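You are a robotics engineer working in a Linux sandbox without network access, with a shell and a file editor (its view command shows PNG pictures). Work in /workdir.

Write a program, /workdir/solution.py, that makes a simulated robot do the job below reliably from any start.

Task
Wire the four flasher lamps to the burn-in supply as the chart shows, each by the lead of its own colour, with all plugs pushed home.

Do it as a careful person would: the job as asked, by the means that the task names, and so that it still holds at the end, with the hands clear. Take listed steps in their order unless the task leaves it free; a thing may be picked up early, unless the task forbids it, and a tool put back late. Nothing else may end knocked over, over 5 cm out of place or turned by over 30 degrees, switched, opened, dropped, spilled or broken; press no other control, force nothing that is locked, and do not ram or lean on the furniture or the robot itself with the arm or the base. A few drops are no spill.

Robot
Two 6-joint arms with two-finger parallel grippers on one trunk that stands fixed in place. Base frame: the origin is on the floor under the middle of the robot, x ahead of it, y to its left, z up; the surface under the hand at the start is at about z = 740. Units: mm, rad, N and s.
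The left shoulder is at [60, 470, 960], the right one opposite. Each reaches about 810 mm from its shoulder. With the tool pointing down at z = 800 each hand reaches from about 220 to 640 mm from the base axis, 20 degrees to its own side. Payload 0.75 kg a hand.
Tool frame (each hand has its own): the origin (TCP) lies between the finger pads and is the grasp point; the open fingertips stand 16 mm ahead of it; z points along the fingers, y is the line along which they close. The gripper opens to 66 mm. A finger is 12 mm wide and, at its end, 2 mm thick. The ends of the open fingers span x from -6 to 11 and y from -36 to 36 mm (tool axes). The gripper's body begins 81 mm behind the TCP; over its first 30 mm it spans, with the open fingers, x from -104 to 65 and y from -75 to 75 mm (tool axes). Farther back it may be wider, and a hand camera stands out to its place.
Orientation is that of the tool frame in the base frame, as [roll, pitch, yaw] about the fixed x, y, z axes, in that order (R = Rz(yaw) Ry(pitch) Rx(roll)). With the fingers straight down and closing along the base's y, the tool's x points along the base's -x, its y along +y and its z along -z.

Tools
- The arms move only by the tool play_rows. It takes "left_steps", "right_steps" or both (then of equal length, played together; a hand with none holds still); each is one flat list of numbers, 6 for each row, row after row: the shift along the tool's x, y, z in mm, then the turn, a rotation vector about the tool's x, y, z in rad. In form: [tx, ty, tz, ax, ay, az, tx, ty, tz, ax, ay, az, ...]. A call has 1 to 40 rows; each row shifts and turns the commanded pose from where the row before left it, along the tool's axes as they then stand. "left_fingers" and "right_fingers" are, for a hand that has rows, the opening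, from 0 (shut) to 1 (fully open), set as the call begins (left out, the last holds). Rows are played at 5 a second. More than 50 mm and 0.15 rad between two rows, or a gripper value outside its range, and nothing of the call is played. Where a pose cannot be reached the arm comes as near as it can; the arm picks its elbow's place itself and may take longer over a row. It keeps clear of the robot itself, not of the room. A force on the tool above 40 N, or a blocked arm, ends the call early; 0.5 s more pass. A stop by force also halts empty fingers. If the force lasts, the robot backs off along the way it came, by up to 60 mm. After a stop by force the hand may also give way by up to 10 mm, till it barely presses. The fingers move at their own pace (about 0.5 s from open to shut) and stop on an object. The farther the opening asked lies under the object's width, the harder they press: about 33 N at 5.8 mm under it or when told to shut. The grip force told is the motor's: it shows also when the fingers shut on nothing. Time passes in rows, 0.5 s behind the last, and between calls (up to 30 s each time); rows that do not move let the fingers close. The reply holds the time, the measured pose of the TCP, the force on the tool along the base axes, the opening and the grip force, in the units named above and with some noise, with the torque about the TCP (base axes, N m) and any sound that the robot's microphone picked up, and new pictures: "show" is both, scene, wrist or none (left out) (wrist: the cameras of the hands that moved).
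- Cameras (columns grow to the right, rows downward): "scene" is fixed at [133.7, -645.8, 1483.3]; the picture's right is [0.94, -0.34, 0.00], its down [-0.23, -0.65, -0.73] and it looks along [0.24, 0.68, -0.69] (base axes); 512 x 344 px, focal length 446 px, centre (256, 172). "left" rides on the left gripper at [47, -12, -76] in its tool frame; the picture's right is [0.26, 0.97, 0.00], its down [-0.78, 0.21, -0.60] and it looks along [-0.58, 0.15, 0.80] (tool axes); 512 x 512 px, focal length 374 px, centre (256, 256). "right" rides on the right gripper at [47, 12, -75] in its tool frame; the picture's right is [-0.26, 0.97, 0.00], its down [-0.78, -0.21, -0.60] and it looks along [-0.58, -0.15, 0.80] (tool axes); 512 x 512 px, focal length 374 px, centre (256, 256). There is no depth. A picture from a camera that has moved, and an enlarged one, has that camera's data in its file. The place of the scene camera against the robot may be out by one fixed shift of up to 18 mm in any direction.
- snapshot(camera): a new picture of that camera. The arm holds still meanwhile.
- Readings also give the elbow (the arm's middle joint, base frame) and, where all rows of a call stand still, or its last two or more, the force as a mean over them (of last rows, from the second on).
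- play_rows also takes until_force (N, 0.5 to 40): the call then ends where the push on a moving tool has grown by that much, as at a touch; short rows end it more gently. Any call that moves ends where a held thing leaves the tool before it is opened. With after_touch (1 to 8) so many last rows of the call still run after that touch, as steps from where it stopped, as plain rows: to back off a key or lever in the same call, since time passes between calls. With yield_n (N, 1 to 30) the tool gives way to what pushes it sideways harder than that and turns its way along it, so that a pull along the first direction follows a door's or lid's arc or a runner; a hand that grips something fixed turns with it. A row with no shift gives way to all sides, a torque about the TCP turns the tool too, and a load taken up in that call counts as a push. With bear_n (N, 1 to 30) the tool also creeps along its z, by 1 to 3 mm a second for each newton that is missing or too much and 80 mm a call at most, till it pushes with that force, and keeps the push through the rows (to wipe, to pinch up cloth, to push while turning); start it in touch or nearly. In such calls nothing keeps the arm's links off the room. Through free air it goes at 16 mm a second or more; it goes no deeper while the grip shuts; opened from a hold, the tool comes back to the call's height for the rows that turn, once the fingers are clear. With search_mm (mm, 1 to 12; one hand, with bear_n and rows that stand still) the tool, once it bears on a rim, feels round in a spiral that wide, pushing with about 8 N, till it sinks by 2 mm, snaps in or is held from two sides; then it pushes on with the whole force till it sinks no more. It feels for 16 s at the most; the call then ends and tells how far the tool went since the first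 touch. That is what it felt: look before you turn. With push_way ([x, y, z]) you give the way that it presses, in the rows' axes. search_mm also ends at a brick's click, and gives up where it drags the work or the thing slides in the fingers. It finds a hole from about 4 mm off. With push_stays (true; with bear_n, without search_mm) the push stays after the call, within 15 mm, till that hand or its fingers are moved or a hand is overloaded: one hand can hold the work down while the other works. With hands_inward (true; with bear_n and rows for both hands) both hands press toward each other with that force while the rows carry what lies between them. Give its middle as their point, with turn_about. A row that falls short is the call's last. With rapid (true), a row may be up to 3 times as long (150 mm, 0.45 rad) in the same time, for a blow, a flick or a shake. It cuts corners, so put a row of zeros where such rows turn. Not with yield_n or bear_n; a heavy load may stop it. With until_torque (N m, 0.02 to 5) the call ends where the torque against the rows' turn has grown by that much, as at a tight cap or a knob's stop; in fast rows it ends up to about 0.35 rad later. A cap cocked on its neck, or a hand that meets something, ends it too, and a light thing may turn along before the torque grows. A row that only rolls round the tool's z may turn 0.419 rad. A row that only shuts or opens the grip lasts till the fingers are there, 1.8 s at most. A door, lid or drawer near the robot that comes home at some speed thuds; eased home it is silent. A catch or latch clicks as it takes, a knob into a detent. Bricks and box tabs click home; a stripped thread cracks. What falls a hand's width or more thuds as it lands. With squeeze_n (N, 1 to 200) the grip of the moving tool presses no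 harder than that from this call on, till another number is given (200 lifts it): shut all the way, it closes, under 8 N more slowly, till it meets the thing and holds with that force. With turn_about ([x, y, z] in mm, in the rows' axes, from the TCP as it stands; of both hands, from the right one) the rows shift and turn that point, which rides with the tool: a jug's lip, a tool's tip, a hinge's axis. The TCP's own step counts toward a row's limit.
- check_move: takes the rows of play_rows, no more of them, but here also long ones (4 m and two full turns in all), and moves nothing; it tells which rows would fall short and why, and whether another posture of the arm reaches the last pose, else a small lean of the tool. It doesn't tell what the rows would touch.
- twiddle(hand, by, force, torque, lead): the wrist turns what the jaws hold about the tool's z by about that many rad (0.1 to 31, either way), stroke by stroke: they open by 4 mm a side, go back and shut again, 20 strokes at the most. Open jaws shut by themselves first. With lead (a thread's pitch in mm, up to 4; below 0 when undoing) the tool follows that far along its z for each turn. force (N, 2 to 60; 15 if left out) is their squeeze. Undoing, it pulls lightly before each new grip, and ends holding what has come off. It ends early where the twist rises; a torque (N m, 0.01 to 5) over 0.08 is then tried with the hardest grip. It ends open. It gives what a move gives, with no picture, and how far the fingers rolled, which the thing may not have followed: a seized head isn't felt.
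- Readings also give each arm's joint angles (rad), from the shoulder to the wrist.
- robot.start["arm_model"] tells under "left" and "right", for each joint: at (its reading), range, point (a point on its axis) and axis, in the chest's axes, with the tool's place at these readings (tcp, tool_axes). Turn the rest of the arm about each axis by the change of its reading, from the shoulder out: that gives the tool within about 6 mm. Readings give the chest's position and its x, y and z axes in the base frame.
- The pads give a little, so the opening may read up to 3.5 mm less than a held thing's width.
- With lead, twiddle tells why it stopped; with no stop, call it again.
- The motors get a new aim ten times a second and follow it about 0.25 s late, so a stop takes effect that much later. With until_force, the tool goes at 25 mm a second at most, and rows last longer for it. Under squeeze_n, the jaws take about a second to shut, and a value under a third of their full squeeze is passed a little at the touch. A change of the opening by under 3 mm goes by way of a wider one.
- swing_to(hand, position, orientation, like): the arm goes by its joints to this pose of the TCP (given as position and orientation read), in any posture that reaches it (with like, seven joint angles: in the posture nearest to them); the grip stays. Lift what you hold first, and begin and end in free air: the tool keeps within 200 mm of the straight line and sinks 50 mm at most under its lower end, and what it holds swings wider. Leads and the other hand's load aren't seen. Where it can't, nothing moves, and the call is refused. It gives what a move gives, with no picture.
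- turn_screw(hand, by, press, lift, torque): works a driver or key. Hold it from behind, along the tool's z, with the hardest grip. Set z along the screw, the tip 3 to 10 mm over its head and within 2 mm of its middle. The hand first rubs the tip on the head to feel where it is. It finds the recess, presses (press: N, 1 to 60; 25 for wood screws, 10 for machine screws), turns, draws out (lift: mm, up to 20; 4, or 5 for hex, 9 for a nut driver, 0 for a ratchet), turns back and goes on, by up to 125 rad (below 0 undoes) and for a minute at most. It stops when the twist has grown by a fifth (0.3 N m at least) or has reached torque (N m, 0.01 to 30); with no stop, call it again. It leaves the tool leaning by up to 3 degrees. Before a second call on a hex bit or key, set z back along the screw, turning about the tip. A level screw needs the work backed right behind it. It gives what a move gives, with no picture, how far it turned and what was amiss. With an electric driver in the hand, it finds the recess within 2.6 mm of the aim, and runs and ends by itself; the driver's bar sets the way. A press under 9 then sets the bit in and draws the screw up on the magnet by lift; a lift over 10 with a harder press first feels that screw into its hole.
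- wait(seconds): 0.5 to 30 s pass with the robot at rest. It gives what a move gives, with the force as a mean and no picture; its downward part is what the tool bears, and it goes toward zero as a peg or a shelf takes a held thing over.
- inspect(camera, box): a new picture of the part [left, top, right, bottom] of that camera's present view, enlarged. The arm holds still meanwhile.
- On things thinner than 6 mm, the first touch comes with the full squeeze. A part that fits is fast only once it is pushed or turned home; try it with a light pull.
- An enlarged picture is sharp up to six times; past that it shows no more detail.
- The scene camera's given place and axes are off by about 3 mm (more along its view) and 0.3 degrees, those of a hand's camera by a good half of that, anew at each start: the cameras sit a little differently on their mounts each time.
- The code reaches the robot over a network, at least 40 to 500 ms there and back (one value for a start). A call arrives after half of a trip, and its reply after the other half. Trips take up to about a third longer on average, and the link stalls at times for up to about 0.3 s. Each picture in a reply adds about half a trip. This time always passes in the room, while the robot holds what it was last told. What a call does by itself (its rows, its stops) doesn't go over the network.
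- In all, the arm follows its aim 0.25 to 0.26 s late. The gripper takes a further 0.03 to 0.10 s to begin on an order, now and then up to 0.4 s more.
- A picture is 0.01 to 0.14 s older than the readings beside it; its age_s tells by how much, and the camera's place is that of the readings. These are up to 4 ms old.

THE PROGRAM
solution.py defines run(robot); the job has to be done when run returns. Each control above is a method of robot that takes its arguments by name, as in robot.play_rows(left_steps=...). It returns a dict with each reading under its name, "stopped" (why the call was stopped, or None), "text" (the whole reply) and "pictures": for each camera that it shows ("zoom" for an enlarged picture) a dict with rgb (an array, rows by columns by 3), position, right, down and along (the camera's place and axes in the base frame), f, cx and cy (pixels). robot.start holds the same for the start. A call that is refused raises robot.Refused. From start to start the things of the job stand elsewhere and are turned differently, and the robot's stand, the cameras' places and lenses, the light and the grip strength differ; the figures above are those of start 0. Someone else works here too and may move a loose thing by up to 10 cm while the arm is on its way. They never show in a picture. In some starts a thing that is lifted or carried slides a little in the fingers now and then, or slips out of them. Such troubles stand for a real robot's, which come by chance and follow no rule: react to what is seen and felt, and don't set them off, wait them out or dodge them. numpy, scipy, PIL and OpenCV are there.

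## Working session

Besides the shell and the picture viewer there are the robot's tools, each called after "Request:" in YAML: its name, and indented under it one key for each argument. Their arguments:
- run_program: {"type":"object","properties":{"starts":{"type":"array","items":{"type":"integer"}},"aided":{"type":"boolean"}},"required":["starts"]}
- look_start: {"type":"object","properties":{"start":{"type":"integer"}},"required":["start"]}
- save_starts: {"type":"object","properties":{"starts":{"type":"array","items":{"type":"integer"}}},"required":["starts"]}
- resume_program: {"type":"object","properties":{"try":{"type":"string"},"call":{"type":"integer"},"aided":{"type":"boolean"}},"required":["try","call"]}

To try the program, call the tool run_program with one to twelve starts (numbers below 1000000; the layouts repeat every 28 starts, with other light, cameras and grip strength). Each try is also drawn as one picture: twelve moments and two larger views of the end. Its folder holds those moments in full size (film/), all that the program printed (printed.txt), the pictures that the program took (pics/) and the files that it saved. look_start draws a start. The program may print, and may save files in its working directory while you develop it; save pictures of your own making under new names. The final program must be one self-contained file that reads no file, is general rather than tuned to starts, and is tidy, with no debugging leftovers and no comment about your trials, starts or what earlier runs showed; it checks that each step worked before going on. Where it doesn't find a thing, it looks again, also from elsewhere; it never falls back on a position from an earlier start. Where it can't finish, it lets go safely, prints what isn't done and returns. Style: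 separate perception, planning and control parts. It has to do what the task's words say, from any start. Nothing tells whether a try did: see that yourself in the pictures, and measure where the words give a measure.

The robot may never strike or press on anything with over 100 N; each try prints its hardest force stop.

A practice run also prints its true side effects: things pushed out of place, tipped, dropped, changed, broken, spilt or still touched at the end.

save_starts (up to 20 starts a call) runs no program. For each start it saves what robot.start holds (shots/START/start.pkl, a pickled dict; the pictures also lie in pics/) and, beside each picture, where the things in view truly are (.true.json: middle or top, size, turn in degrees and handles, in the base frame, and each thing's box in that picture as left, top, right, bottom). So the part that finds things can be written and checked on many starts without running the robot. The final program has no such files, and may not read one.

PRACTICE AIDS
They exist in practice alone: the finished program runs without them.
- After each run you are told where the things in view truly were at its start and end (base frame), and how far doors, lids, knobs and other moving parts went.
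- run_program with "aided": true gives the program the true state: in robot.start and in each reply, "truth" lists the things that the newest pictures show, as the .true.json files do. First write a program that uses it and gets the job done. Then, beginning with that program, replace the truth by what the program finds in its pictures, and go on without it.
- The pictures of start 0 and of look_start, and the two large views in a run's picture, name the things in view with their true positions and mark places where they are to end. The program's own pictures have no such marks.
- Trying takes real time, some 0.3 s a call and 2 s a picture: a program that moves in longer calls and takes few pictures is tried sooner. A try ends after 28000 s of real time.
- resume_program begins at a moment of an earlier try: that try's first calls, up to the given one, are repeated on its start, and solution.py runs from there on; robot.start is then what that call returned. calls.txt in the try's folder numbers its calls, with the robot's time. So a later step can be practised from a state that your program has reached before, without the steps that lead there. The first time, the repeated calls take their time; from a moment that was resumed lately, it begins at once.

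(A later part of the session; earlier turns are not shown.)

View /workdir/tmp/s.png

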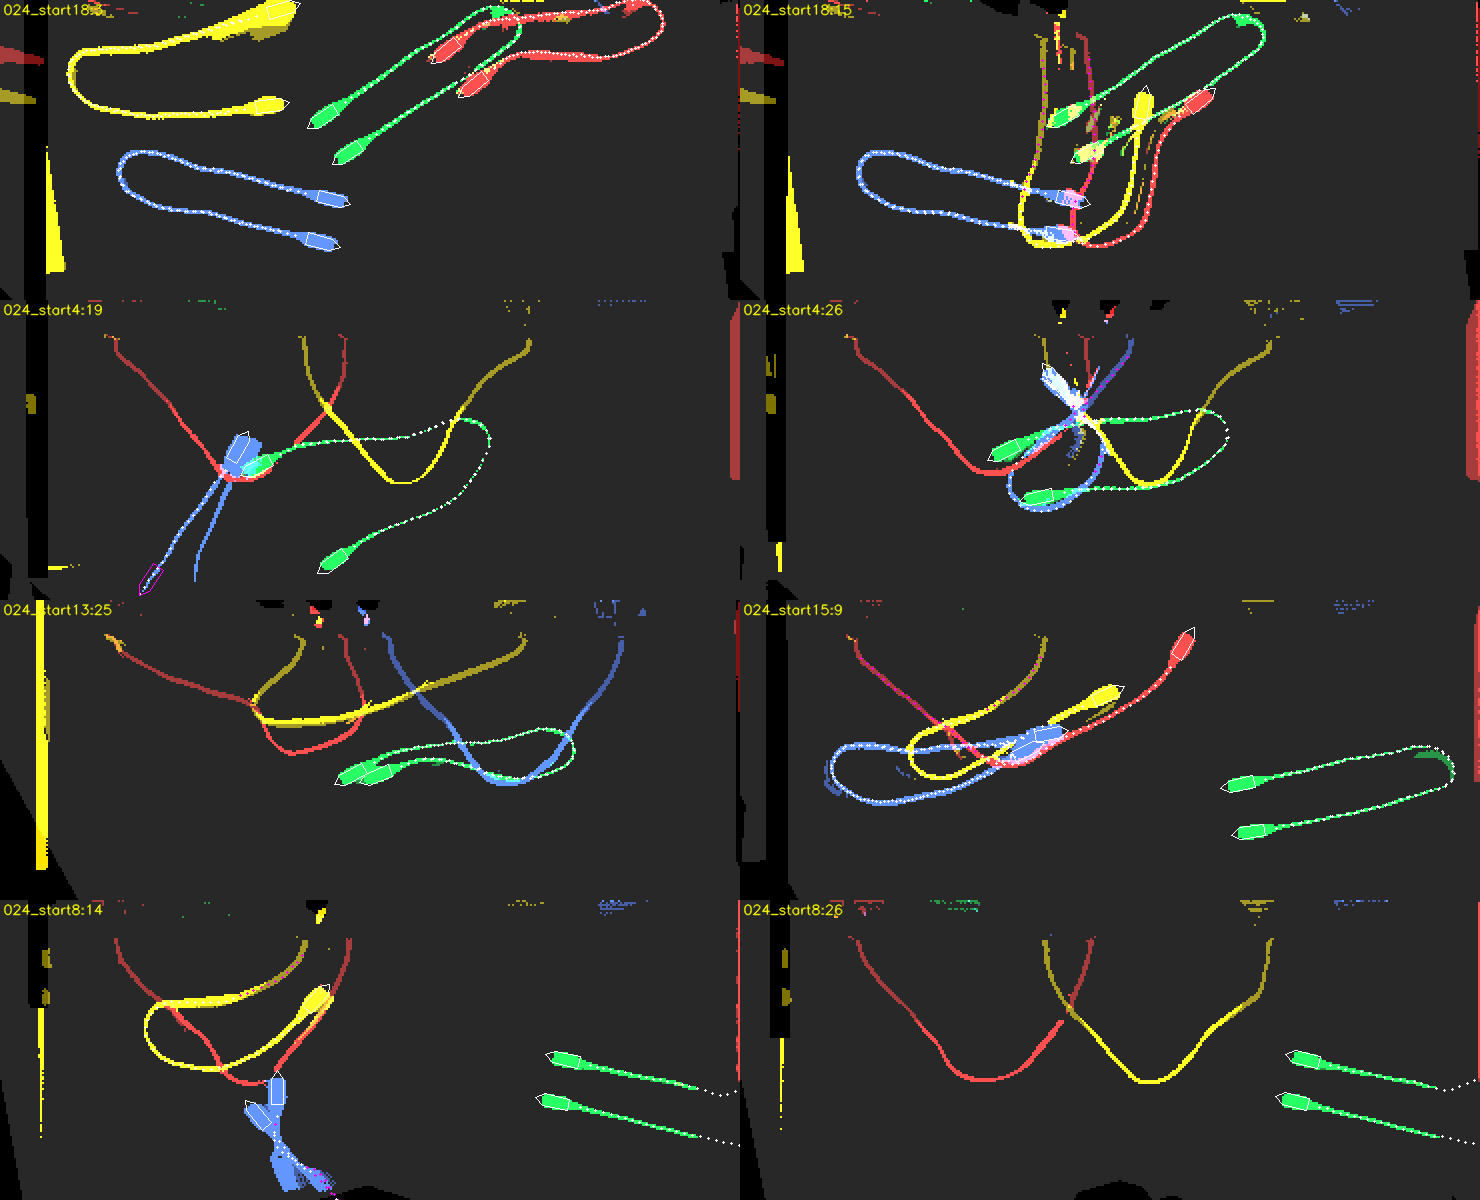

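```bash
cd /workdir && ls && wc -l src/*.py && cat build.sh stub.py hooks.py
```

```text
__pycache__
build.sh
core.py
dev.py
devlib.py
ed.py
fitkin.py
fitkin2.py
hooks.py
kin.py
pics
runs
sfm.py
sh.py
sheet.py
shots
solution.py
src
start0
stub.py
t_body.py
t_body2.py
t_body3.py
t_body4.py
t_body5.py
t_cal2.py
t_calib.py
t_cons.py
t_cons2.py
t_f.py
t_g.py
t_h.py
t_hull.py
t_k.py
t_lay.py
t_m.py
t_mount.py
t_o.py
t_o2.py
t_p.py
t_plan.py
t_q.py
t_rect.py
t_s.py
t_shape.py
t_shape2.py
t_t.py
t_tab.py
t_view.py
tmp
tools_sheet.py
tools_truth.py
vw.py
  192 src/a_base.py
  217 src/b_calib.py
   19 src/c_colour.py
  151 src/d_plug.py
  141 src/e_fixture.py
  227 src/f_table.py
  376 src/k_plan.py
  171 src/m_arm.py
  244 src/n_skills.py
  152 src/y_job.py
 1890 total
#!/bin/bash
cd /workdir; cat src/[a-y]_*.py > core.py
import sys; sys.path.insert(0,'/workdir')
import hooks, core
def run(robot):
    core.Job(hooks.Counting(robot)).run()
"""dev-only hooks, injected into core"""
import sys,pickle,time; sys.path.insert(0,'/workdir')
import core,dev
from dev import *
np.set_printoptions(precision=1)
TIMES=open('times.txt','a'); LOG=open('log.txt','a'); N=[0]; CALLS=[0]; T0=time.time()
def log(*a): print(*[round(x,2) if isinstance(x,float) else x for x in a],file=LOG,flush=True)
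def keep(name,view,pose=None,hole=None):
    N[0]+=1; im=view.rgb.copy()
    if pose is not None: im=draw_plug(view,pose,im)
    if hole is not None:
        t=np.linspace(0,6.3,30); cv2.polylines(im,[np.int32(view.project(hole+np.stack([0*t,4.6*np.cos(t),4.6*np.sin(t)],1)))],True,(255,128,0))
    Image.fromarray(im[::-1,::-1]).save(f'k{N[0]:03d}_{name}.jpg',quality=88)
    view.layers.clear(); pickle.dump((view,pose,hole),open(f'k{N[0]:03d}_{name}.pkl','wb'))
def checkpoint(job):
    st={s:{k:v for k,v in a.__dict__.items() if k not in('robot','reply')} for s,a in job.arms.items()}
    rest={k:v for k,v in job.__dict__.items() if k!='arms'}
    rest['insertions']={s:dict(i.__dict__,arm=i.arm.side) for s,i in job.insertions.items()}
    pickle.dump((st,rest,job.arms['left'].robot.start),open(f'ck_{CALLS[0]}.pkl','wb'))
def note_table(job,table,plugs,move):
    N[0]+=1; im=draw_table(table,plugs,[move.goal] if move else [])
    Image.fromarray(im).save(f'k{N[0]:03d}_table.jpg',quality=85)
    for v in table.views: v.layers.clear()
    pickle.dump((table.views,job.sockets,job.planner),open(f'k{N[0]:03d}_table.pkl','wb')); checkpoint(job)
    log(f'== k{N[0]} call {CALLS[0]} t {time.time()-T0:.0f}',' '.join(f'{p.colour[0]}({p.pose.p[0]:.0f},{p.pose.p[1]:.0f},{p.pose.yaw*57.3:.0f}|{p.share:.2f})' for p in plugs))
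    if move: log('MOVE',move.plug.colour,move.plug.pose.p,move.hold.name,round(move.hold.cost,1),'->',move.socket.kind if move.socket else (move.goal.p,round(move.goal.yaw*57.3)),'cost',round(move.cost,1))
def hprint(*a): log('PRINT',*a); print(*a)
for f in (log,keep,checkpoint,note_table): setattr(core,f.__name__,f)
core.print=hprint
class Counting:
    def __init__(s,r,start=None): s._r=r; s.start=start or r.start; s.Refused=r.Refused
    def __getattr__(s,k):
        f=getattr(s._r,k)
        def g(**kw):
            t=time.time(); r=f(**kw); CALLS[0]+=1; print(CALLS[0],k,round(time.time()-t,1),round(t-T0),r.get('time_s'),kw.get('show'),file=TIMES,flush=True)
            e={k:v for k,v in extra(r).items() if k not in('stops so far','taken') and 'times;' not in k and v!='snap'}
            if e: log('   !!',CALLS[0],e)
            return r
        return g
def resume(robot,path):
    st,rest,start=pickle.load(open(path,'rb')); CALLS[0]=int(path.split('_')[-1][:-4])
    job=core.Job(Counting(robot,start))
    for s in st: job.arms[s].__dict__.update(st[s])
    for s,d in list(rest['insertions'].items()):
        i=core.Insertion.__new__(core.Insertion); i.__dict__.update(d,arm=job.arms[d['arm']]); rest['insertions'][s]=i
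    job.__dict__.update(rest); job.planner.models={s:a.model for s,a in job.arms.items()}
    return job
```

```bash
cd /workdir && cat src/a_base.py src/b_calib.py src/c_colour.py
```

```text
"""Wire four flasher lamps to the burn-in supply as the chart shows.

Perception  calibrates both arms from their hand cameras, reads the chart, and finds sockets and plugs.
Planning    picks the next plug, the hand and the way to hold it.
Control     moves the soft arms under feedback, grasps, plugs in and checks every step.

Units are mm, rad, N and s. The survey works in the robot's base frame. All later steps work in the bench frame,
which lies on the table under the middle of the supply's front, with x into the supply and z up.
"""
import copy
import itertools
from collections import Counter
from contextlib import suppress
from dataclasses import dataclass

import cv2
import numpy as np
from scipy import ndimage, sparse
from scipy.spatial.transform import Rotation

SIDES = ("left", "right")
COLOURS = ("red", "yellow", "green", "blue")
UP = np.array([0.0, 0.0, 1.0])
TABLE_GUESS = 740.0    # the table's height in the base frame as the task gives it; the survey measures it


# ======================================================================================
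# Geometry and kinematics
# ======================================================================================

def unit(v):
    v = np.asarray(v, float)
    return v / np.linalg.norm(v, axis=-1, keepdims=True)


def wrap(angle):
    return (angle + np.pi) % (2 * np.pi) - np.pi


def rot_x(a):
    c, s = np.cos(a), np.sin(a)
    return np.array([[1, 0, 0], [0, c, -s], [0, s, c]])


def rot_y(a):
    c, s = np.cos(a), np.sin(a)
    return np.array([[c, 0, s], [0, 1, 0], [-s, 0, c]])


def rot_z(a):
    c, s = np.cos(a), np.sin(a)
    return np.array([[c, -s, 0], [s, c, 0], [0, 0, 1]])


def exp_rot(v):
    return Rotation.from_rotvec(v).as_matrix()


def log_rot(m):
    return Rotation.from_matrix(m).as_rotvec()


def heading(yaw):
    return np.array([np.cos(yaw), np.sin(yaw), 0.0])


class Pose:
    """A rigid frame: origin p and axes (the columns of R)."""

    def __init__(self, p=(0, 0, 0), R=None):
        self.p = np.array(p, float)
        self.R = np.eye(3) if R is None else np.array(R, float)

    def __mul__(self, other):
        return Pose(self.p + self.R @ other.p, self.R @ other.R)

    def inv(self):
        return Pose(-self.R.T @ self.p, self.R.T)

    def to_world(self, points):
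        return np.asarray(points, float) @ self.R.T + self.p

    def to_local(self, points):
        return (np.asarray(points, float) - self.p) @ self.R

    def shifted(self, by):
        return Pose(self.p + by, self.R)

    def nudged(self, twist):
        """This frame shifted along and turned about its own axes."""
        return self * Pose(twist[:3], exp_rot(twist[3:6]))

    @property
    def yaw(self):
        return float(np.arctan2(self.R[1, 0], self.R[0, 0]))


def tool_axes(yaw, tilt, roll=0.0):
    """Fingers down and tilted forward toward the heading yaw, then rolled about that heading."""
    return rot_z(yaw) @ rot_x(roll) @ rot_y(-tilt) @ np.diag([-1.0, 1.0, -1.0])


class Kinematics:
    """One arm: base turn, shoulder, elbow and a spherical wrist, sized from the robot's own arm model."""

    JOINTS = [0, 1, 3, 4, 5, 6]
    FRAME_EDGE = (171.0, 819.0)    # the robot's frame fills the room behind this x and under this z

    def __init__(self, model, chest):
        points, axes = np.array(model["point"])[self.JOINTS], np.array(model["axis"])[self.JOINTS]
        self.limits = np.array(model["range"])[self.JOINTS]
        self.sense = np.sign(axes[0, 2])
        self.shoulder = points[1] + np.round(chest)
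        forearm = points[4] - points[2]
        self.upper = np.linalg.norm(points[2] - points[1])
        self.fore = np.linalg.norm(forearm)
        self.hand = np.linalg.norm(np.array(model["tcp"]) - points[4])
        self.crank = model["at"][3] - np.arccos(unit(points[2] - points[1]) @ unit(forearm))

    def chain(self, q):
        """The tool pose, with a point on each joint's axis and that axis."""
        s = self.sense
        turn = rot_z(s * q[0])
        fore = turn @ rot_y(q[1] + q[2])
        bend = fore @ rot_z(s * q[3]) @ rot_y(q[4])
        elbow = self.shoulder + self.upper * (turn @ rot_y(q[1] + self.crank))[:, 2]
        wrist = elbow + self.fore * fore[:, 2]
        points = np.array([self.shoulder, self.shoulder, elbow, wrist, wrist, wrist])
        axes = np.array([s * UP, turn[:, 1], turn[:, 1], s * fore[:, 2], bend[:, 1], s * bend[:, 2]])
        return Pose(wrist + self.hand * bend[:, 2], bend @ rot_z(s * q[5])), points, axes

    def forward(self, q):
        return self.chain(q)[0]

    def jacobian(self, q, point=None):
        tool, points, axes = self.chain(q)
        return np.vstack([np.cross(axes, (tool.p if point is None else point) - points).T, axes.T])

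    def inverse(self, pose):
        """Joint angles with the elbow up and the wrist bent forward; None if the pose is too far."""
        w = pose.p - self.hand * pose.R[:, 2] - self.shoulder
        cosine = (w @ w - self.upper ** 2 - self.fore ** 2) / (2 * self.upper * self.fore)
        if abs(cosine) >= 1:
            return None
        bend, azimuth = np.arccos(cosine), np.arctan2(w[1], w[0])
        lean = np.arctan2(np.hypot(w[0], w[1]), w[2]) - np.arctan2(
            self.fore * np.sin(bend), self.upper + self.fore * cosine)
        m = (rot_z(azimuth) @ rot_y(lean + bend)).T @ pose.R
        s = self.sense
        return np.array([s * azimuth, lean - self.crank, bend + self.crank, s * np.arctan2(m[1, 2], m[0, 2]),
                         np.arccos(np.clip(m[2, 2], -1, 1)), s * np.arctan2(m[2, 1], -m[2, 0])])

    def margin(self, q):
        """How far a posture stays from joint ends, a stretched elbow and a straight wrist; below 0 is unfit."""
        if q is None:
            return -1.0
        low = np.maximum(self.limits[:, 0] + 0.08, [-np.inf, -0.9, self.crank + 0.4, -1.5, 0.3, -np.inf])
        high = np.minimum(self.limits[:, 1] - 0.08, [np.inf, np.inf, 2.65, 1.5, 2.0, np.inf])
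        return float(min((q - low).min(), (high - q).min()))

    def frame_gap(self, q):
        """How far the hand stays from the robot's own frame."""
        beyond = self.forward(q).to_world(OPEN_HAND)[:, ::2] - self.FRAME_EDGE
        return float(np.linalg.norm(np.maximum(beyond, 0), axis=1).min())


def box_points(xs, ys, zs, pitch=14.0):
    """A lattice that fills a box, given by the ends of its sides."""
    lines = [np.linspace(low, high, int((high - low) / pitch) + 2) for low, high in (xs, ys, zs)]
    return np.array(list(itertools.product(*lines)))


FINGER_OUTLINE = np.array([    # z in the tool frame; the finger's back and front there; its inner and outer side
    [16, 9, -6, 0, 2], [8, 10, -9, 0, 6], [0, 11, -12, 0, 9], [-12, 13, -17, 1, 15], [-25, 16, -22, 2, 22],
    [-38, 21, -27, 3, 26], [-50, 24, -31, 3, 28], [-72, 16, -26, 4, 28]])
PALM_POINTS = np.vstack([box_points((-28, 16), (-75, 75), (-98, -74)), box_points((-108, -30), (-28, 28), (-135, -97)),
                         box_points((30, 64), (-24, 24), (-92, -70))])


def finger_points(opening, sign):
    """Points along the edges of one finger, in the tool frame."""
    return np.array([(x, sign * (opening / 2 + y), z) for z, back, front, inner, outer in FINGER_OUTLINE
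                     for x in (back, (back + front) / 2, front) for y in (inner, outer)])


def hand_points(opening):
    return np.vstack([finger_points(opening, 1), finger_points(opening, -1), PALM_POINTS])


OPEN_HAND = hand_points(66)


# ======================================================================================
# Perception: pictures and calibration
# ======================================================================================

def sample(image, pixels):
    return ndimage.map_coordinates(image, [pixels[..., 1], pixels[..., 0]], order=1, mode="nearest")


def pose_of(picture):
    axes = np.array([picture["right"], picture["down"], picture["along"]]).T
    return Pose(picture["position"], Rotation.from_matrix(axes).as_matrix())


class View:
    """A picture of a hand camera, with the joint readings it was taken at and that camera's white balance."""

    def __init__(self, picture, side, q, gains):
        self.rgb, self.side, self.q, self.gains = picture["rgb"], side, q, gains
        self.f = float(picture["f"])
        self.centre = np.array([picture["cx"], picture["cy"]], float) - 0.5
        self.pose = pose_of(picture)
        self.layers = {}
        self.clear = np.ones(self.rgb.shape[:2], np.uint8)

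    @property
    def grey(self):
        return self.rgb.mean(2, dtype=np.float32) / 255

    @property
    def hsv(self):
        if "hsv" not in self.layers:
            balanced = (self.rgb * (self.gains / 255)).astype(np.float32)
            self.layers["hsv"] = cv2.cvtColor(cv2.GaussianBlur(balanced, (0, 0), 0.6), cv2.COLOR_RGB2HSV)
        return self.layers["hsv"]

    def colour(self, name):
        if name not in self.layers:
            self.layers[name] = colour_share(self.hsv, name)
        return self.layers[name]

    def drape(self, points, *images):
        """Where a grid of points shows clear of the fingers, and what these images hold there."""
        u, v = np.moveaxis(self.project(points).astype(np.float32), -1, 0)
        shown = (cv2.remap(self.clear, u, v, cv2.INTER_NEAREST) > 0) & (self.depth(points) > 20)
        return shown, *(cv2.remap(image, u, v, cv2.INTER_LINEAR, borderMode=cv2.BORDER_REPLICATE) for image in images)

    def sharpness(self, points, normal):
        """Pixels per square mm on a surface through these points."""
        offset = self.pose.p - points
        return self.f ** 2 * np.maximum(offset @ normal, 0) / np.maximum(self.depth(points), 20) ** 3

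    def project(self, points):
        local = self.pose.to_local(points)
        return self.centre + self.f * local[..., :2] / np.maximum(local[..., 2:], 1e-3)

    def depth(self, points):
        return self.pose.to_local(points)[..., 2]

    def frames(self, points):
        pixels = self.project(points)
        return (self.depth(points) > 20) & np.all((pixels >= 2) & (pixels <= len(self.rgb) - 3), axis=-1)

    def sees(self, points):
        return self.frames(points) & (sample(self.clear, self.project(points)) > 0)

    def hide(self, points):
        """Marks the outline of these points as not showing what lies behind them."""
        points = points[self.depth(points) > 8]
        if len(points):
            cv2.fillConvexPoly(self.clear, cv2.convexHull(np.int32(np.clip(self.project(points), -3e4, 3e4))), 0)

    def rays(self, pixels):
        flat = (np.asarray(pixels, float) - self.centre) / self.f
        return unit(np.concatenate([flat, np.ones_like(flat[..., :1])], -1) @ self.pose.R.T)


def intersect_rays(origins, rays):
    """The point nearest to all rays, and how well their spread fixes it."""
    across = np.eye(3) - rays[:, :, None] * rays[:, None, :]
    normal = across.sum(0)
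    point = np.linalg.solve(normal + 1e-9 * np.eye(3), np.einsum("nij,nj->i", across, origins))
    return point, np.linalg.eigvalsh(normal)[0] / len(rays)


class ArmModel:
    """Maps motor readings to true poses: an offset for each joint and a small error of the camera's mount.

    The poses are in the frame in which the robot's base has the pose self.base.
    """

    def __init__(self, kinematics, mount):
        self.kin, self.mount = kinematics, mount
        self.errors = np.zeros(12)
        self.base = Pose()

    def tool(self, q):
        return self.base * self.kin.forward(q + self.errors[:6])

    def camera(self, q):
        return (self.tool(q) * self.mount).nudged(self.errors[6:])

    def joints_for(self, tool):
        """The readings at which the tool truly has this pose; None if it is out of reach."""
        q = self.kin.inverse(self.base.inv() * tool)
        return None if q is None else q - self.errors[:6]

    def margin(self, tool):
        """The posture's margin for this pose, with each 60 mm that the hand has to spare at the frame as a rad."""
        q = self.joints_for(tool)
        margin = self.kin.margin(q)
        near_frame = margin > 0 and self.base.to_local(tool.p)[0] < self.kin.FRAME_EDGE[0] + 150
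        return min(margin, (self.kin.frame_gap(q) - 10) / 60) if near_frame else margin

    def torques(self, q, point, force):
        """The joint torques, in N m, with which a point of the hand pushes with this force."""
        return self.kin.jacobian(q + self.errors[:6], self.base.to_local(point))[:3].T @ (force @ self.base.R) / 1000


def feature_tracks(views):
    """Points of the room seen in three or more views, each as {view index: pixel}."""
    sift = cv2.SIFT_create(900, contrastThreshold=0.02)
    features = []
    for view in views:
        grey = cv2.normalize(cv2.cvtColor(view.rgb, cv2.COLOR_RGB2GRAY), None, 0, 255, cv2.NORM_MINMAX)
        keys, words = sift.detectAndCompute(grey, view.clear)
        words = np.zeros((0, 128), np.float32) if words is None else words
        features.append((np.array([k.pt for k in keys]).reshape(-1, 2) - 0.25,
                         np.sqrt(words / (words.sum(1, keepdims=True) + 1e-6))))
    links = []
    for i, j in itertools.combinations(range(len(views)), 2):
        (pixels_i, words_i), (pixels_j, words_j) = features[i], features[j]
        if min(len(words_i), len(words_j)) < 20:
            continue
        distance = np.sqrt(np.maximum(2 - 2 * words_i @ words_j.T, 0))
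        best, two = distance.argmin(1), np.partition(distance, 1, axis=1)
        a = np.flatnonzero((two[:, 0] < 0.75 * two[:, 1]) & (distance.argmin(0)[best] == np.arange(len(best))))
        b = best[a]
        if len(a) < 18:
            continue
        _, fits = cv2.findEssentialMat((pixels_i[a] - views[i].centre) / views[i].f,
                                       (pixels_j[b] - views[j].centre) / views[j].f,
                                       np.eye(3), cv2.USAC_MAGSAC, 0.999, 0.8 / views[i].f)
        if fits is not None and fits.sum() >= 14:
            links += [(distance[m, n], (i, m), (j, n)) for m, n in zip(a[fits.ravel() > 0], b[fits.ravel() > 0])]
    track_of = {}
    for _, a, b in sorted(links):
        first, second = track_of.setdefault(a, dict([a])), track_of.setdefault(b, dict([b]))
        if first is not second and not first.keys() & second.keys():
            first.update(second)
            track_of.update((member, first) for member in second.items())
    tracks = {id(track): track for track in track_of.values() if len(track) >= 3}
    return [{i: features[i][0][m] for i, m in track.items()} for track in tracks.values()]


def calibrate(models, views, tracks):
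    """Bundle adjustment of both arm models.

    Sets each model's errors and each view's pose. Returns the points of the room,
    and for each view the number of points that fit it.
    """
    points, rows = [], []
    for track in tracks:
        origins = np.array([views[i].pose.p for i in track])
        rays = np.array([views[i].rays(pixel) for i, pixel in track.items()])
        point, spread = intersect_rays(origins, rays)
        if spread > 0.004 and np.all(np.sum(unit(point - origins) * rays, 1) > np.cos(0.16)):
            rows += [(i, len(points), *((pixel - views[i].centre) / views[i].f)) for i, pixel in track.items()]
            points.append(point)
    if len(points) < 30:
        return np.zeros((0, 3)), np.zeros(len(views))
    points, rows = np.array(points), np.array(rows)
    cam, pt, seen = rows[:, 0].astype(int), rows[:, 1].astype(int), rows[:, 2:]
    arm = np.array([SIDES.index(view.side) for view in views])
    f = views[0].f

    # Unknowns: 12 errors per arm, and a small play of each view.
    prior = np.concatenate([np.tile([0.02, 0.01, 0.02, 0.08, 0.05, 0.08, 4, 4, 4, 0.004, 0.004, 0.004], 2),
                            np.tile([0.3, 0.3, 0.3, 0.001, 0.001, 0.001], len(views))]) / 0.4
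    size = len(prior)
    x = np.concatenate([models[side].errors for side in SIDES] + [np.zeros(size - 24)])
    columns = np.hstack([12 * arm[cam, None] + np.arange(12), 24 + 6 * cam[:, None] + np.arange(6),
                         size + 3 * pt[:, None] + np.arange(3)])
    for step in range(28):
        for k, side in enumerate(SIDES):
            models[side].errors = x[12 * k:12 * k + 12].copy()
        by_joint = []
        for i, view in enumerate(views):
            model = models[view.side]
            view.pose = model.camera(view.q).nudged(x[24 + 6 * i:30 + 6 * i])
            jac = model.kin.jacobian(view.q + model.errors[:6], view.pose.p)
            by_joint.append(np.vstack([view.pose.R.T @ jac[:3], view.pose.R.T @ jac[3:]]))
        axes = np.array([view.pose.R for view in views])[cam]
        local = np.einsum("nji,nj->ni", axes, points[pt] - np.array([view.pose.p for view in views])[cam])
        local[:, 2] = np.maximum(local[:, 2], 20)
        flat = local[:, :2] / local[:, 2:]
        error = f * (flat - seen)
        miss = np.linalg.norm(error, axis=1)
        weight = 1 / np.sqrt(1 + (miss / max(0.5, 25 * 0.75 ** step)) ** 2)
        by_local = np.concatenate([np.broadcast_to(np.eye(2), (len(cam), 2, 2)), -flat[:, :, None]], 2)
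        by_local = by_local * (f / local[:, 2])[:, None, None]
        by_view = np.concatenate([-by_local, np.cross(by_local, local[:, None, :])], 2)
        blocks = np.concatenate([by_view @ np.array(by_joint)[cam], by_view, by_view,
                                 by_local @ axes.transpose(0, 2, 1)], 2) * weight[:, None, None]
        jac = sparse.csr_matrix((blocks.ravel(), (np.repeat(np.arange(2 * len(cam)), 21),
                                                  np.repeat(columns, 2, 0).ravel())))
        normal, slope = (jac.T @ jac).tocsr(), -jac.T @ (error * weight[:, None]).ravel()
        own = (normal[size:, size:] + 1e-4 * sparse.eye(points.size)).tobsr((3, 3))
        own_inverse = sparse.bsr_matrix((np.linalg.inv(own.data), own.indices, own.indptr), own.shape).tocsr()
        coupling = normal[:size, size:]
        reduced = (normal[:size, :size] - coupling @ own_inverse @ coupling.T).toarray() + np.diag(prior ** -2)
        change = np.linalg.solve(reduced, slope[:size] - x / prior ** 2 - coupling @ (own_inverse @ slope[size:]))
        points += (own_inverse @ (slope[size:] - coupling.T @ change)).reshape(-1, 3)
        x += change
    fits = miss < 1.0
    return points[np.bincount(pt, fits) >= 3], np.bincount(cam, fits, len(views))


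HUES = {"red": (0, 20), "yellow": (48, 20), "green": (135, 38), "blue": (222, 22)}    # middle and half-width, degrees


def white_gains(pictures):
    """Channel gains that make the brightest unclipped surface, the chart's paper, white."""
    pixels = np.concatenate([rgb[::4, ::4].reshape(-1, 3) for rgb in pictures]).astype(float)
    pixels = pixels[pixels.max(1) < 250]
    paper = np.median(pixels[pixels.min(1) >= np.percentile(pixels.min(1), 94)], 0)
    return (paper.mean() / paper).astype(np.float32)


def colour_share(hsv, colour):
    """From 0 to 1, how surely each pixel shows a lead's colour."""
    middle, half = HUES[colour]
    off = np.abs((hsv[..., 0] - middle + 180) % 360 - 180)
    strength = hsv[..., 1] * hsv[..., 2] / (hsv[..., 2] + 0.05)
    return np.clip((half + 6 - off) / 12, 0, 1) * np.clip((strength - 0.22) / 0.36, 0, 1)
```

```bash
cd /workdir && cat src/d_plug.py src/e_fixture.py
```

```text
# ======================================================================================
# Perception: plugs
# ======================================================================================
# A plug's frame lies in the middle of the body's front face, with x along the pin and z through a flat side.

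PLUG_HALF, PLUG_BODY, PLUG_TAPER, PLUG_BOOT, PIN = 6.0, 21.6, 25.8, 37.0, 9.4
PIN_TIP = np.array([PIN, 0.0, 0.0])
CABLE_RADIUS = 2.2
FRINGE = 0.3    # about how far a coloured area's edge shows inside or outside the true outline
GRIP_BACK = 16.0    # how far behind its front face the body is gripped


def section(x, half, radius):
    """Points round a square with rounded corners, across the plug's axis at x."""
    return [(x, a * (half - radius + radius * np.cos(t)), b * (half - radius + radius * np.sin(t)))
            for a in (-1, 1) for b in (-1, 1) for t in np.linspace(0, np.pi / 2, 5)]


BODY_POINTS = np.array(section(0, 5.4, 2.45) + section(-0.8, PLUG_HALF, 2.65) + section(-PLUG_BODY, PLUG_HALF, 2.65)
                       + section(-PLUG_TAPER, 4.8, 3.1))
BOOT_POINTS = np.array(section(-PLUG_TAPER, 3.75, 3.75) + section(-PLUG_BOOT, 2.5, 2.5))
PIN_POINTS = np.array(section(0, 2.75, 2.75) + section(PIN - 2.4, 2.75, 2.75) + section(PIN, 1.6, 1.6))


def hull_of(view, pose, points):
    """The corners of a convex part's outline: their indices and pixels."""
    pixels = view.project(pose.to_world(points))
    order = cv2.convexHull(pixels.astype(np.float32), returnPoints=False).ravel()
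    return order, pixels[order]


def outline_of(view, pose, points, spacing=0.7):
    """Samples along a convex part's outline: where they are on the part, and the outward normals in the picture."""
    order, corners = hull_of(view, pose, points)
    edges = np.roll(corners, -1, 0) - corners
    lengths = np.linalg.norm(edges, axis=1) + 1e-9
    ends = np.cumsum(lengths)
    places = np.arange(0, ends[-1], spacing * view.f / max(view.depth(pose.p), 20))
    edge = np.searchsorted(ends, places)
    share = (1 - (ends[edge] - places) / lengths[edge])[:, None]
    samples = points[order[edge]] * (1 - share) + points[np.roll(order, -1)[edge]] * share
    normals = edges[edge, ::-1] * [1, -1] / lengths[edge, None]
    inward = np.sum(normals * (corners[edge] - corners.mean(0)), 1) < 0
    return samples, np.where(inward[:, None], -normals, normals)


def plug_outline(view, pose):
    """Outline samples of the coloured body and boot, without those that lie on another part."""
    parts = (BODY_POINTS, BOOT_POINTS, PIN_POINTS)
    hulls = [hull_of(view, pose, part)[1].astype(np.float32) for part in parts]
    per_mm = view.f / max(view.depth(pose.p), 20)
    from_front = pose.to_local(view.pose.p)[0] > 0
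    found = []
    for k, covers in ((0, (1, 2) if from_front else (1,)), (1, (0,))):
        samples, normals = outline_of(view, pose, parts[k])
        pixels = view.project(pose.to_world(samples))
        keep = [all(cv2.pointPolygonTest(hulls[c], tuple(pixel), True) < -0.4 * per_mm for c in covers)
                for pixel in pixels.tolist()]
        keep = np.array(keep) & (samples[:, 0] > 1.5 - PLUG_BOOT) & view.frames(pose.to_world(samples))
        found.append(np.hstack([samples, normals])[keep])
    found = np.vstack(found)
    return found[:, :3], found[:, 3:]


def find_edges(image, pixels, normals, reach, width):
    """Along each normal, the offset and the height of the best step from high inside to low outside."""
    pitch = width / 3
    count = int(np.ceil(reach / pitch))
    offsets = np.arange(-count - 4, count + 5) * pitch
    profiles = sample(image, pixels[:, None] + normals[:, None] * offsets[:, None])
    steps = ndimage.correlate1d(profiles, np.array([1, 1, 1, 0, -1, -1, -1]) / 3, axis=1)[:, 3:-3]
    offsets = offsets[3:-3]
    best = np.argmax((steps * (1 - 0.4 * (offsets / offsets[-1]) ** 2))[:, 1:-1], 1) + 1
    a, b, c = (steps[np.arange(len(best)), best + k] for k in (-1, 0, 1))
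    shift = np.clip(0.5 * (c - a) / np.maximum(2 * b - a - c, 1e-6), -1, 1)
    return offsets[best] + shift * pitch, b


def fit_plug(views, colour, guess, spread, shown=None):
    """Fits a plug's outline in some pictures.

    It may lie about spread (mm and rad, along and about its own axes) from the guess. shown picks the outline's
    samples that count; without it, all do that are clear of the fingers.
    Returns the pose and the share of the outline that meets an edge.
    """
    x, spread, share = np.zeros(7), np.array([*spread, FRINGE]), 0.0
    for reach in (6, 4, 3, 2, 1.5, 1, 0.7):
        pose, edges = guess.nudged(x), []
        for view in views:
            if view.depth(pose.p) < 50:
                continue
            samples, normals = plug_outline(view, pose)
            keep = shown(samples) if shown else view.sees(pose.to_world(samples))
            samples, normals = samples[keep], normals[keep]
            if len(samples) < 30:
                continue
            per_mm = view.f / view.depth(pose.p)
            pixels = view.project(pose.to_world(samples))
            offset, height = find_edges(view.colour(colour), pixels, normals, reach * per_mm + 1,
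                                        max(1.5, 0.3 * reach * per_mm))
            edges.append((view, samples, normals, pixels + offset[:, None] * normals,
                          np.clip(height / 0.4 - 0.3, 0, 1), per_mm))
        if not edges:
            return guess, 0.0

        def misses(values):
            at = guess.nudged(values)
            return np.concatenate([np.sum((view.project(at.to_world(samples)) - targets) * normals, 1) / per_mm
                                   for view, samples, normals, targets, _, per_mm in edges]) + values[6]

        trust = np.concatenate([edge[4] for edge in edges])
        grain = np.concatenate([np.full(len(edge[4]), 0.1 + 0.35 / edge[5]) for edge in edges])
        for _ in range(3):
            miss = misses(x)
            jac = np.array([(misses(x + d) - miss) for d in np.diag(spread) * 0.01]).T / 0.01
            weight = trust / (grain ** 2 + (0.15 * reach) ** 2 + miss ** 2) / 8
            x += spread * np.linalg.solve(jac.T @ (jac * weight[:, None]) + np.eye(7),
                                          -jac.T @ (weight * miss) - x / spread)
        share = float(np.mean(trust * (np.abs(misses(x)) < 0.25 + 2 * grain)))
    return guess.nudged(x), share


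def fit_lying_plug(views, colour, guess):
    return fit_plug(views, colour, guess, (5, 5, 1.5, 0.25, 0.08, 0.2))


def fit_held_plug(view, colour, guess, askew):
    """The plug between the fingers, which may have slid or tipped, or be askew: held by two of its edges.

    The finger near the camera hides one side. The pose leaves out the turn about the pin.
    """
    far_side = 1 if view.side == "left" else -1
    best = (guess, 0.0)
    for slid, sunk, tipped in itertools.product((0, -7, 7), (0, -5, 5), (0, -0.3, 0.3)):
        for twist in (-0.6, 0.6) if askew else (0,):
            start = guess * Pose([slid - GRIP_BACK, 0, sunk], rot_y(tipped) @ rot_x(twist)) * Pose([GRIP_BACK, 0, 0])
            pose, share = fit_plug([view], colour, start, (4, 2, 4, 0.15 if askew else 0.02, 0.12, 0.025),
                                   lambda samples: (far_side * (samples @ rot_x(twist)[1]) > -3) | (samples[:, 0] < -23))
            if share > best[1]:
                best = (Pose(pose.p, aligned(guess.R, pose.R[:, 0])), share)
        if best[1] > 0.65:
            break
    return best


def aligned(axes, along):
    """These axes after the least turn that lays their x along a direction."""
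    across = unit(np.cross(axes[:, 2], along))
    return np.array([along, across, np.cross(along, across)]).T


# ======================================================================================
# Perception: supply, lamps and chart
# ======================================================================================

SOCKET_HEIGHT, SOCKET_PITCH, SOCKET_RADIUS = 36.0, 44.0, 3.5
STRIPE_SIZE, STRIPE_DROP = (11, 54), 26.5    # a lamp's coloured stripe, and how far it lies under the socket


@dataclass(eq=False)
class Socket:
    kind: str
    colour: str
    point: np.ndarray
    filled: bool = False
    roll: float = 0.0

    def __str__(self):
        return f"the {self.colour} lead's socket on the {self.kind}"


def upright_grid(frame, ys, zs):
    """Points of a frame's yz plane, with z down the rows and y along them."""
    y, z = np.meshgrid(ys, zs)
    return frame.to_world(np.stack([np.zeros_like(y), y, z], -1))


def mosaic(views, grid, normal, layers):
    """Blends layers(view) of all views on a flat grid, the sharpest views counting most."""
    sums, total = 0.0, 1e-12
    for view in views:
        shown, *images = view.drape(grid, *layers(view))
        weight = shown * view.sharpness(grid, normal) ** 2
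        sums, total = sums + np.array(images) * weight, total + weight
    return np.float32(sums / total), total > 1e-6


def front_planes(points):
    """Upright planes that face the robot and hold many points of the room, the fullest first."""
    height = points[:, 2] - TABLE_GUESS
    flat = points[(height > 5) & (height < 90) & (np.abs(points[:, 0] - 500) < 160), :2]
    while len(flat) >= 8:
        best = np.zeros(len(flat), bool)
        for slope in np.arange(-0.3, 0.301, 0.004):
            x = flat[:, 0] - slope * flat[:, 1]
            near = np.abs(x[:, None] - x) < 1.5
            best = max(best, near[near.sum(1).argmax()], key=np.sum)
        if best.sum() < 8:
            return
        for reach in (1.5, 1.0, 0.7):
            line = np.polyfit(flat[best, 1], flat[best, 0], 1)
            miss = np.abs(np.polyval(line, flat[:, 1]) - flat[:, 0])
            best = miss <= max(reach, np.sort(miss)[7])
        yield Pose([line[1], 0, 0], rot_z(-np.arctan(line[0])))
        flat = flat[miss > 3]


def socket_likeness(grey, kind, pitch):
    """How much each pixel looks like the middle of a dark hole of the supply, or of a lamp's light ring."""
    half = int(5.4 / pitch)
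    beyond = np.hypot(*np.mgrid[-half:half + 1, -half:half + 1]) * pitch - SOCKET_RADIUS
    pattern = np.tanh(beyond / 0.5) if kind == "supply" else np.exp(-(beyond / 0.6) ** 2)
    grain = np.random.default_rng(0).normal(0, 0.003, grey.shape)
    padded = np.pad(np.float32(grey + grain), half, "edge")
    if kind == "lamp":
        padded -= cv2.GaussianBlur(padded, (0, 0), 1.5 / pitch)
        pattern -= cv2.GaussianBlur(pattern, (0, 0), 1.5 / pitch)
    return cv2.matchTemplate(padded, np.float32(pattern), cv2.TM_CCOEFF_NORMED)


def peak(image, grid, allowed=True):
    """The grid point of the highest allowed pixel, and its value."""
    at = np.unravel_index(np.argmax(np.where(allowed, image, -np.inf)), image.shape)
    return grid[at], float(image[at])


def find_front(views, points):
    """The supply's sockets from left to right and each lamp's socket by colour, as far as they are seen."""
    pitch = 0.5
    for plane in front_planes(points):
        grid = upright_grid(plane, np.arange(520, -520, -pitch), TABLE_GUESS + np.arange(62, -12, -pitch))
        (grey, *colours), _ = mosaic(views, grid, -plane.R[:, 0],
                                     lambda view: [view.grey] + [view.colour(c) for c in COLOURS])
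        holes = socket_likeness(grey, "supply", pitch)
        places = (1.5 - np.arange(4)) * SOCKET_PITCH
        near = ndimage.maximum_filter(holes, 9)
        middle, score = peak(np.min([np.roll(near, int(y / pitch), 1) for y in places], 0), grid)
        if score < 0.7:
            continue
        supply = [peak(holes, grid, np.linalg.norm(grid - middle - y * plane.R[:, 1], axis=-1) < 6)[0] for y in places]
        rings, lamps = socket_likeness(grey, "lamp", pitch), {}
        for colour, layer in zip(COLOURS, colours):
            stripe = ndimage.uniform_filter(layer, [int(side / pitch) for side in STRIPE_SIZE])
            stripe = np.roll(stripe, -int(STRIPE_DROP / pitch), 0)
            allowed = (stripe > 0.4) & (np.abs(grid[..., 2] - middle[2]) < 9) & (rings > 0.4)
            if allowed.any():
                lamps[colour] = peak(rings + stripe, grid, allowed)[0]
        return supply, lamps
    return [], {}


def bench_frame(supply, lamps):
    """The frame on the table under the middle of the supply's front: x into the supply, y along the sockets."""
    points = np.array(supply + list(lamps.values()))
    along = np.linalg.svd(points - points.mean(0))[2][0]
    along *= np.sign(along[1])
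    into = unit(np.cross(along, UP))
    up = np.cross(into, along)
    return Pose(np.mean(supply, 0) - SOCKET_HEIGHT * up, np.array([into, along, up]).T)


def read_chart(views, bench):
    """The colours of the chart's rows from the top, which is from socket 1 on; None if the views don't agree."""
    grid = upright_grid(bench * Pose([200, 0, 0]), np.arange(330, -330, -1.0), np.arange(300, -30, -1.0))
    votes = Counter()
    for view in views:
        shown, hsv, *colours = view.drape(grid, view.hsv, *[view.colour(c) for c in COLOURS])
        paper = shown & (hsv[..., 1] < 0.16) & (hsv[..., 2] > 0.6 * np.percentile(view.hsv[..., 2], 97))
        between = np.roll(paper, 7, 0) & np.roll(paper, -7, 0)
        lines = [ndimage.binary_opening(ndimage.binary_dilation(between & (layer > 0.3), np.ones((3, 1))),
                                        np.ones((1, 11))) for layer in colours]
        for column in np.flatnonzero(np.all([line.any(0) for line in lines], 0)):
            rows = np.array([np.median(np.flatnonzero(line[:, column])) for line in lines])
            gaps = np.diff(np.sort(rows))
            if gaps.min() > max(20, 0.6 * gaps.max()):
                votes[tuple(COLOURS[k] for k in np.argsort(rows))] += 1
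    for order, count in votes.most_common(1):
        if count >= 25 and count > 0.8 * sum(votes.values()):
            return order
    return None


def find_socket(view, socket, near):
    """The socket's middle in a close view, within a few mm of near; None if it does not show."""
    pitch = 0.15
    steps = np.arange(11, -11, -pitch)
    grid = upright_grid(Pose(near), steps, steps)
    likeness = socket_likeness(view.drape(grid, view.grey)[1], socket.kind, pitch)
    point, score = peak(likeness, grid, np.linalg.norm(grid - near, axis=-1) < 5.5)
    return point if score > {"supply": 0.7, "lamp": 0.45}[socket.kind] else None
```

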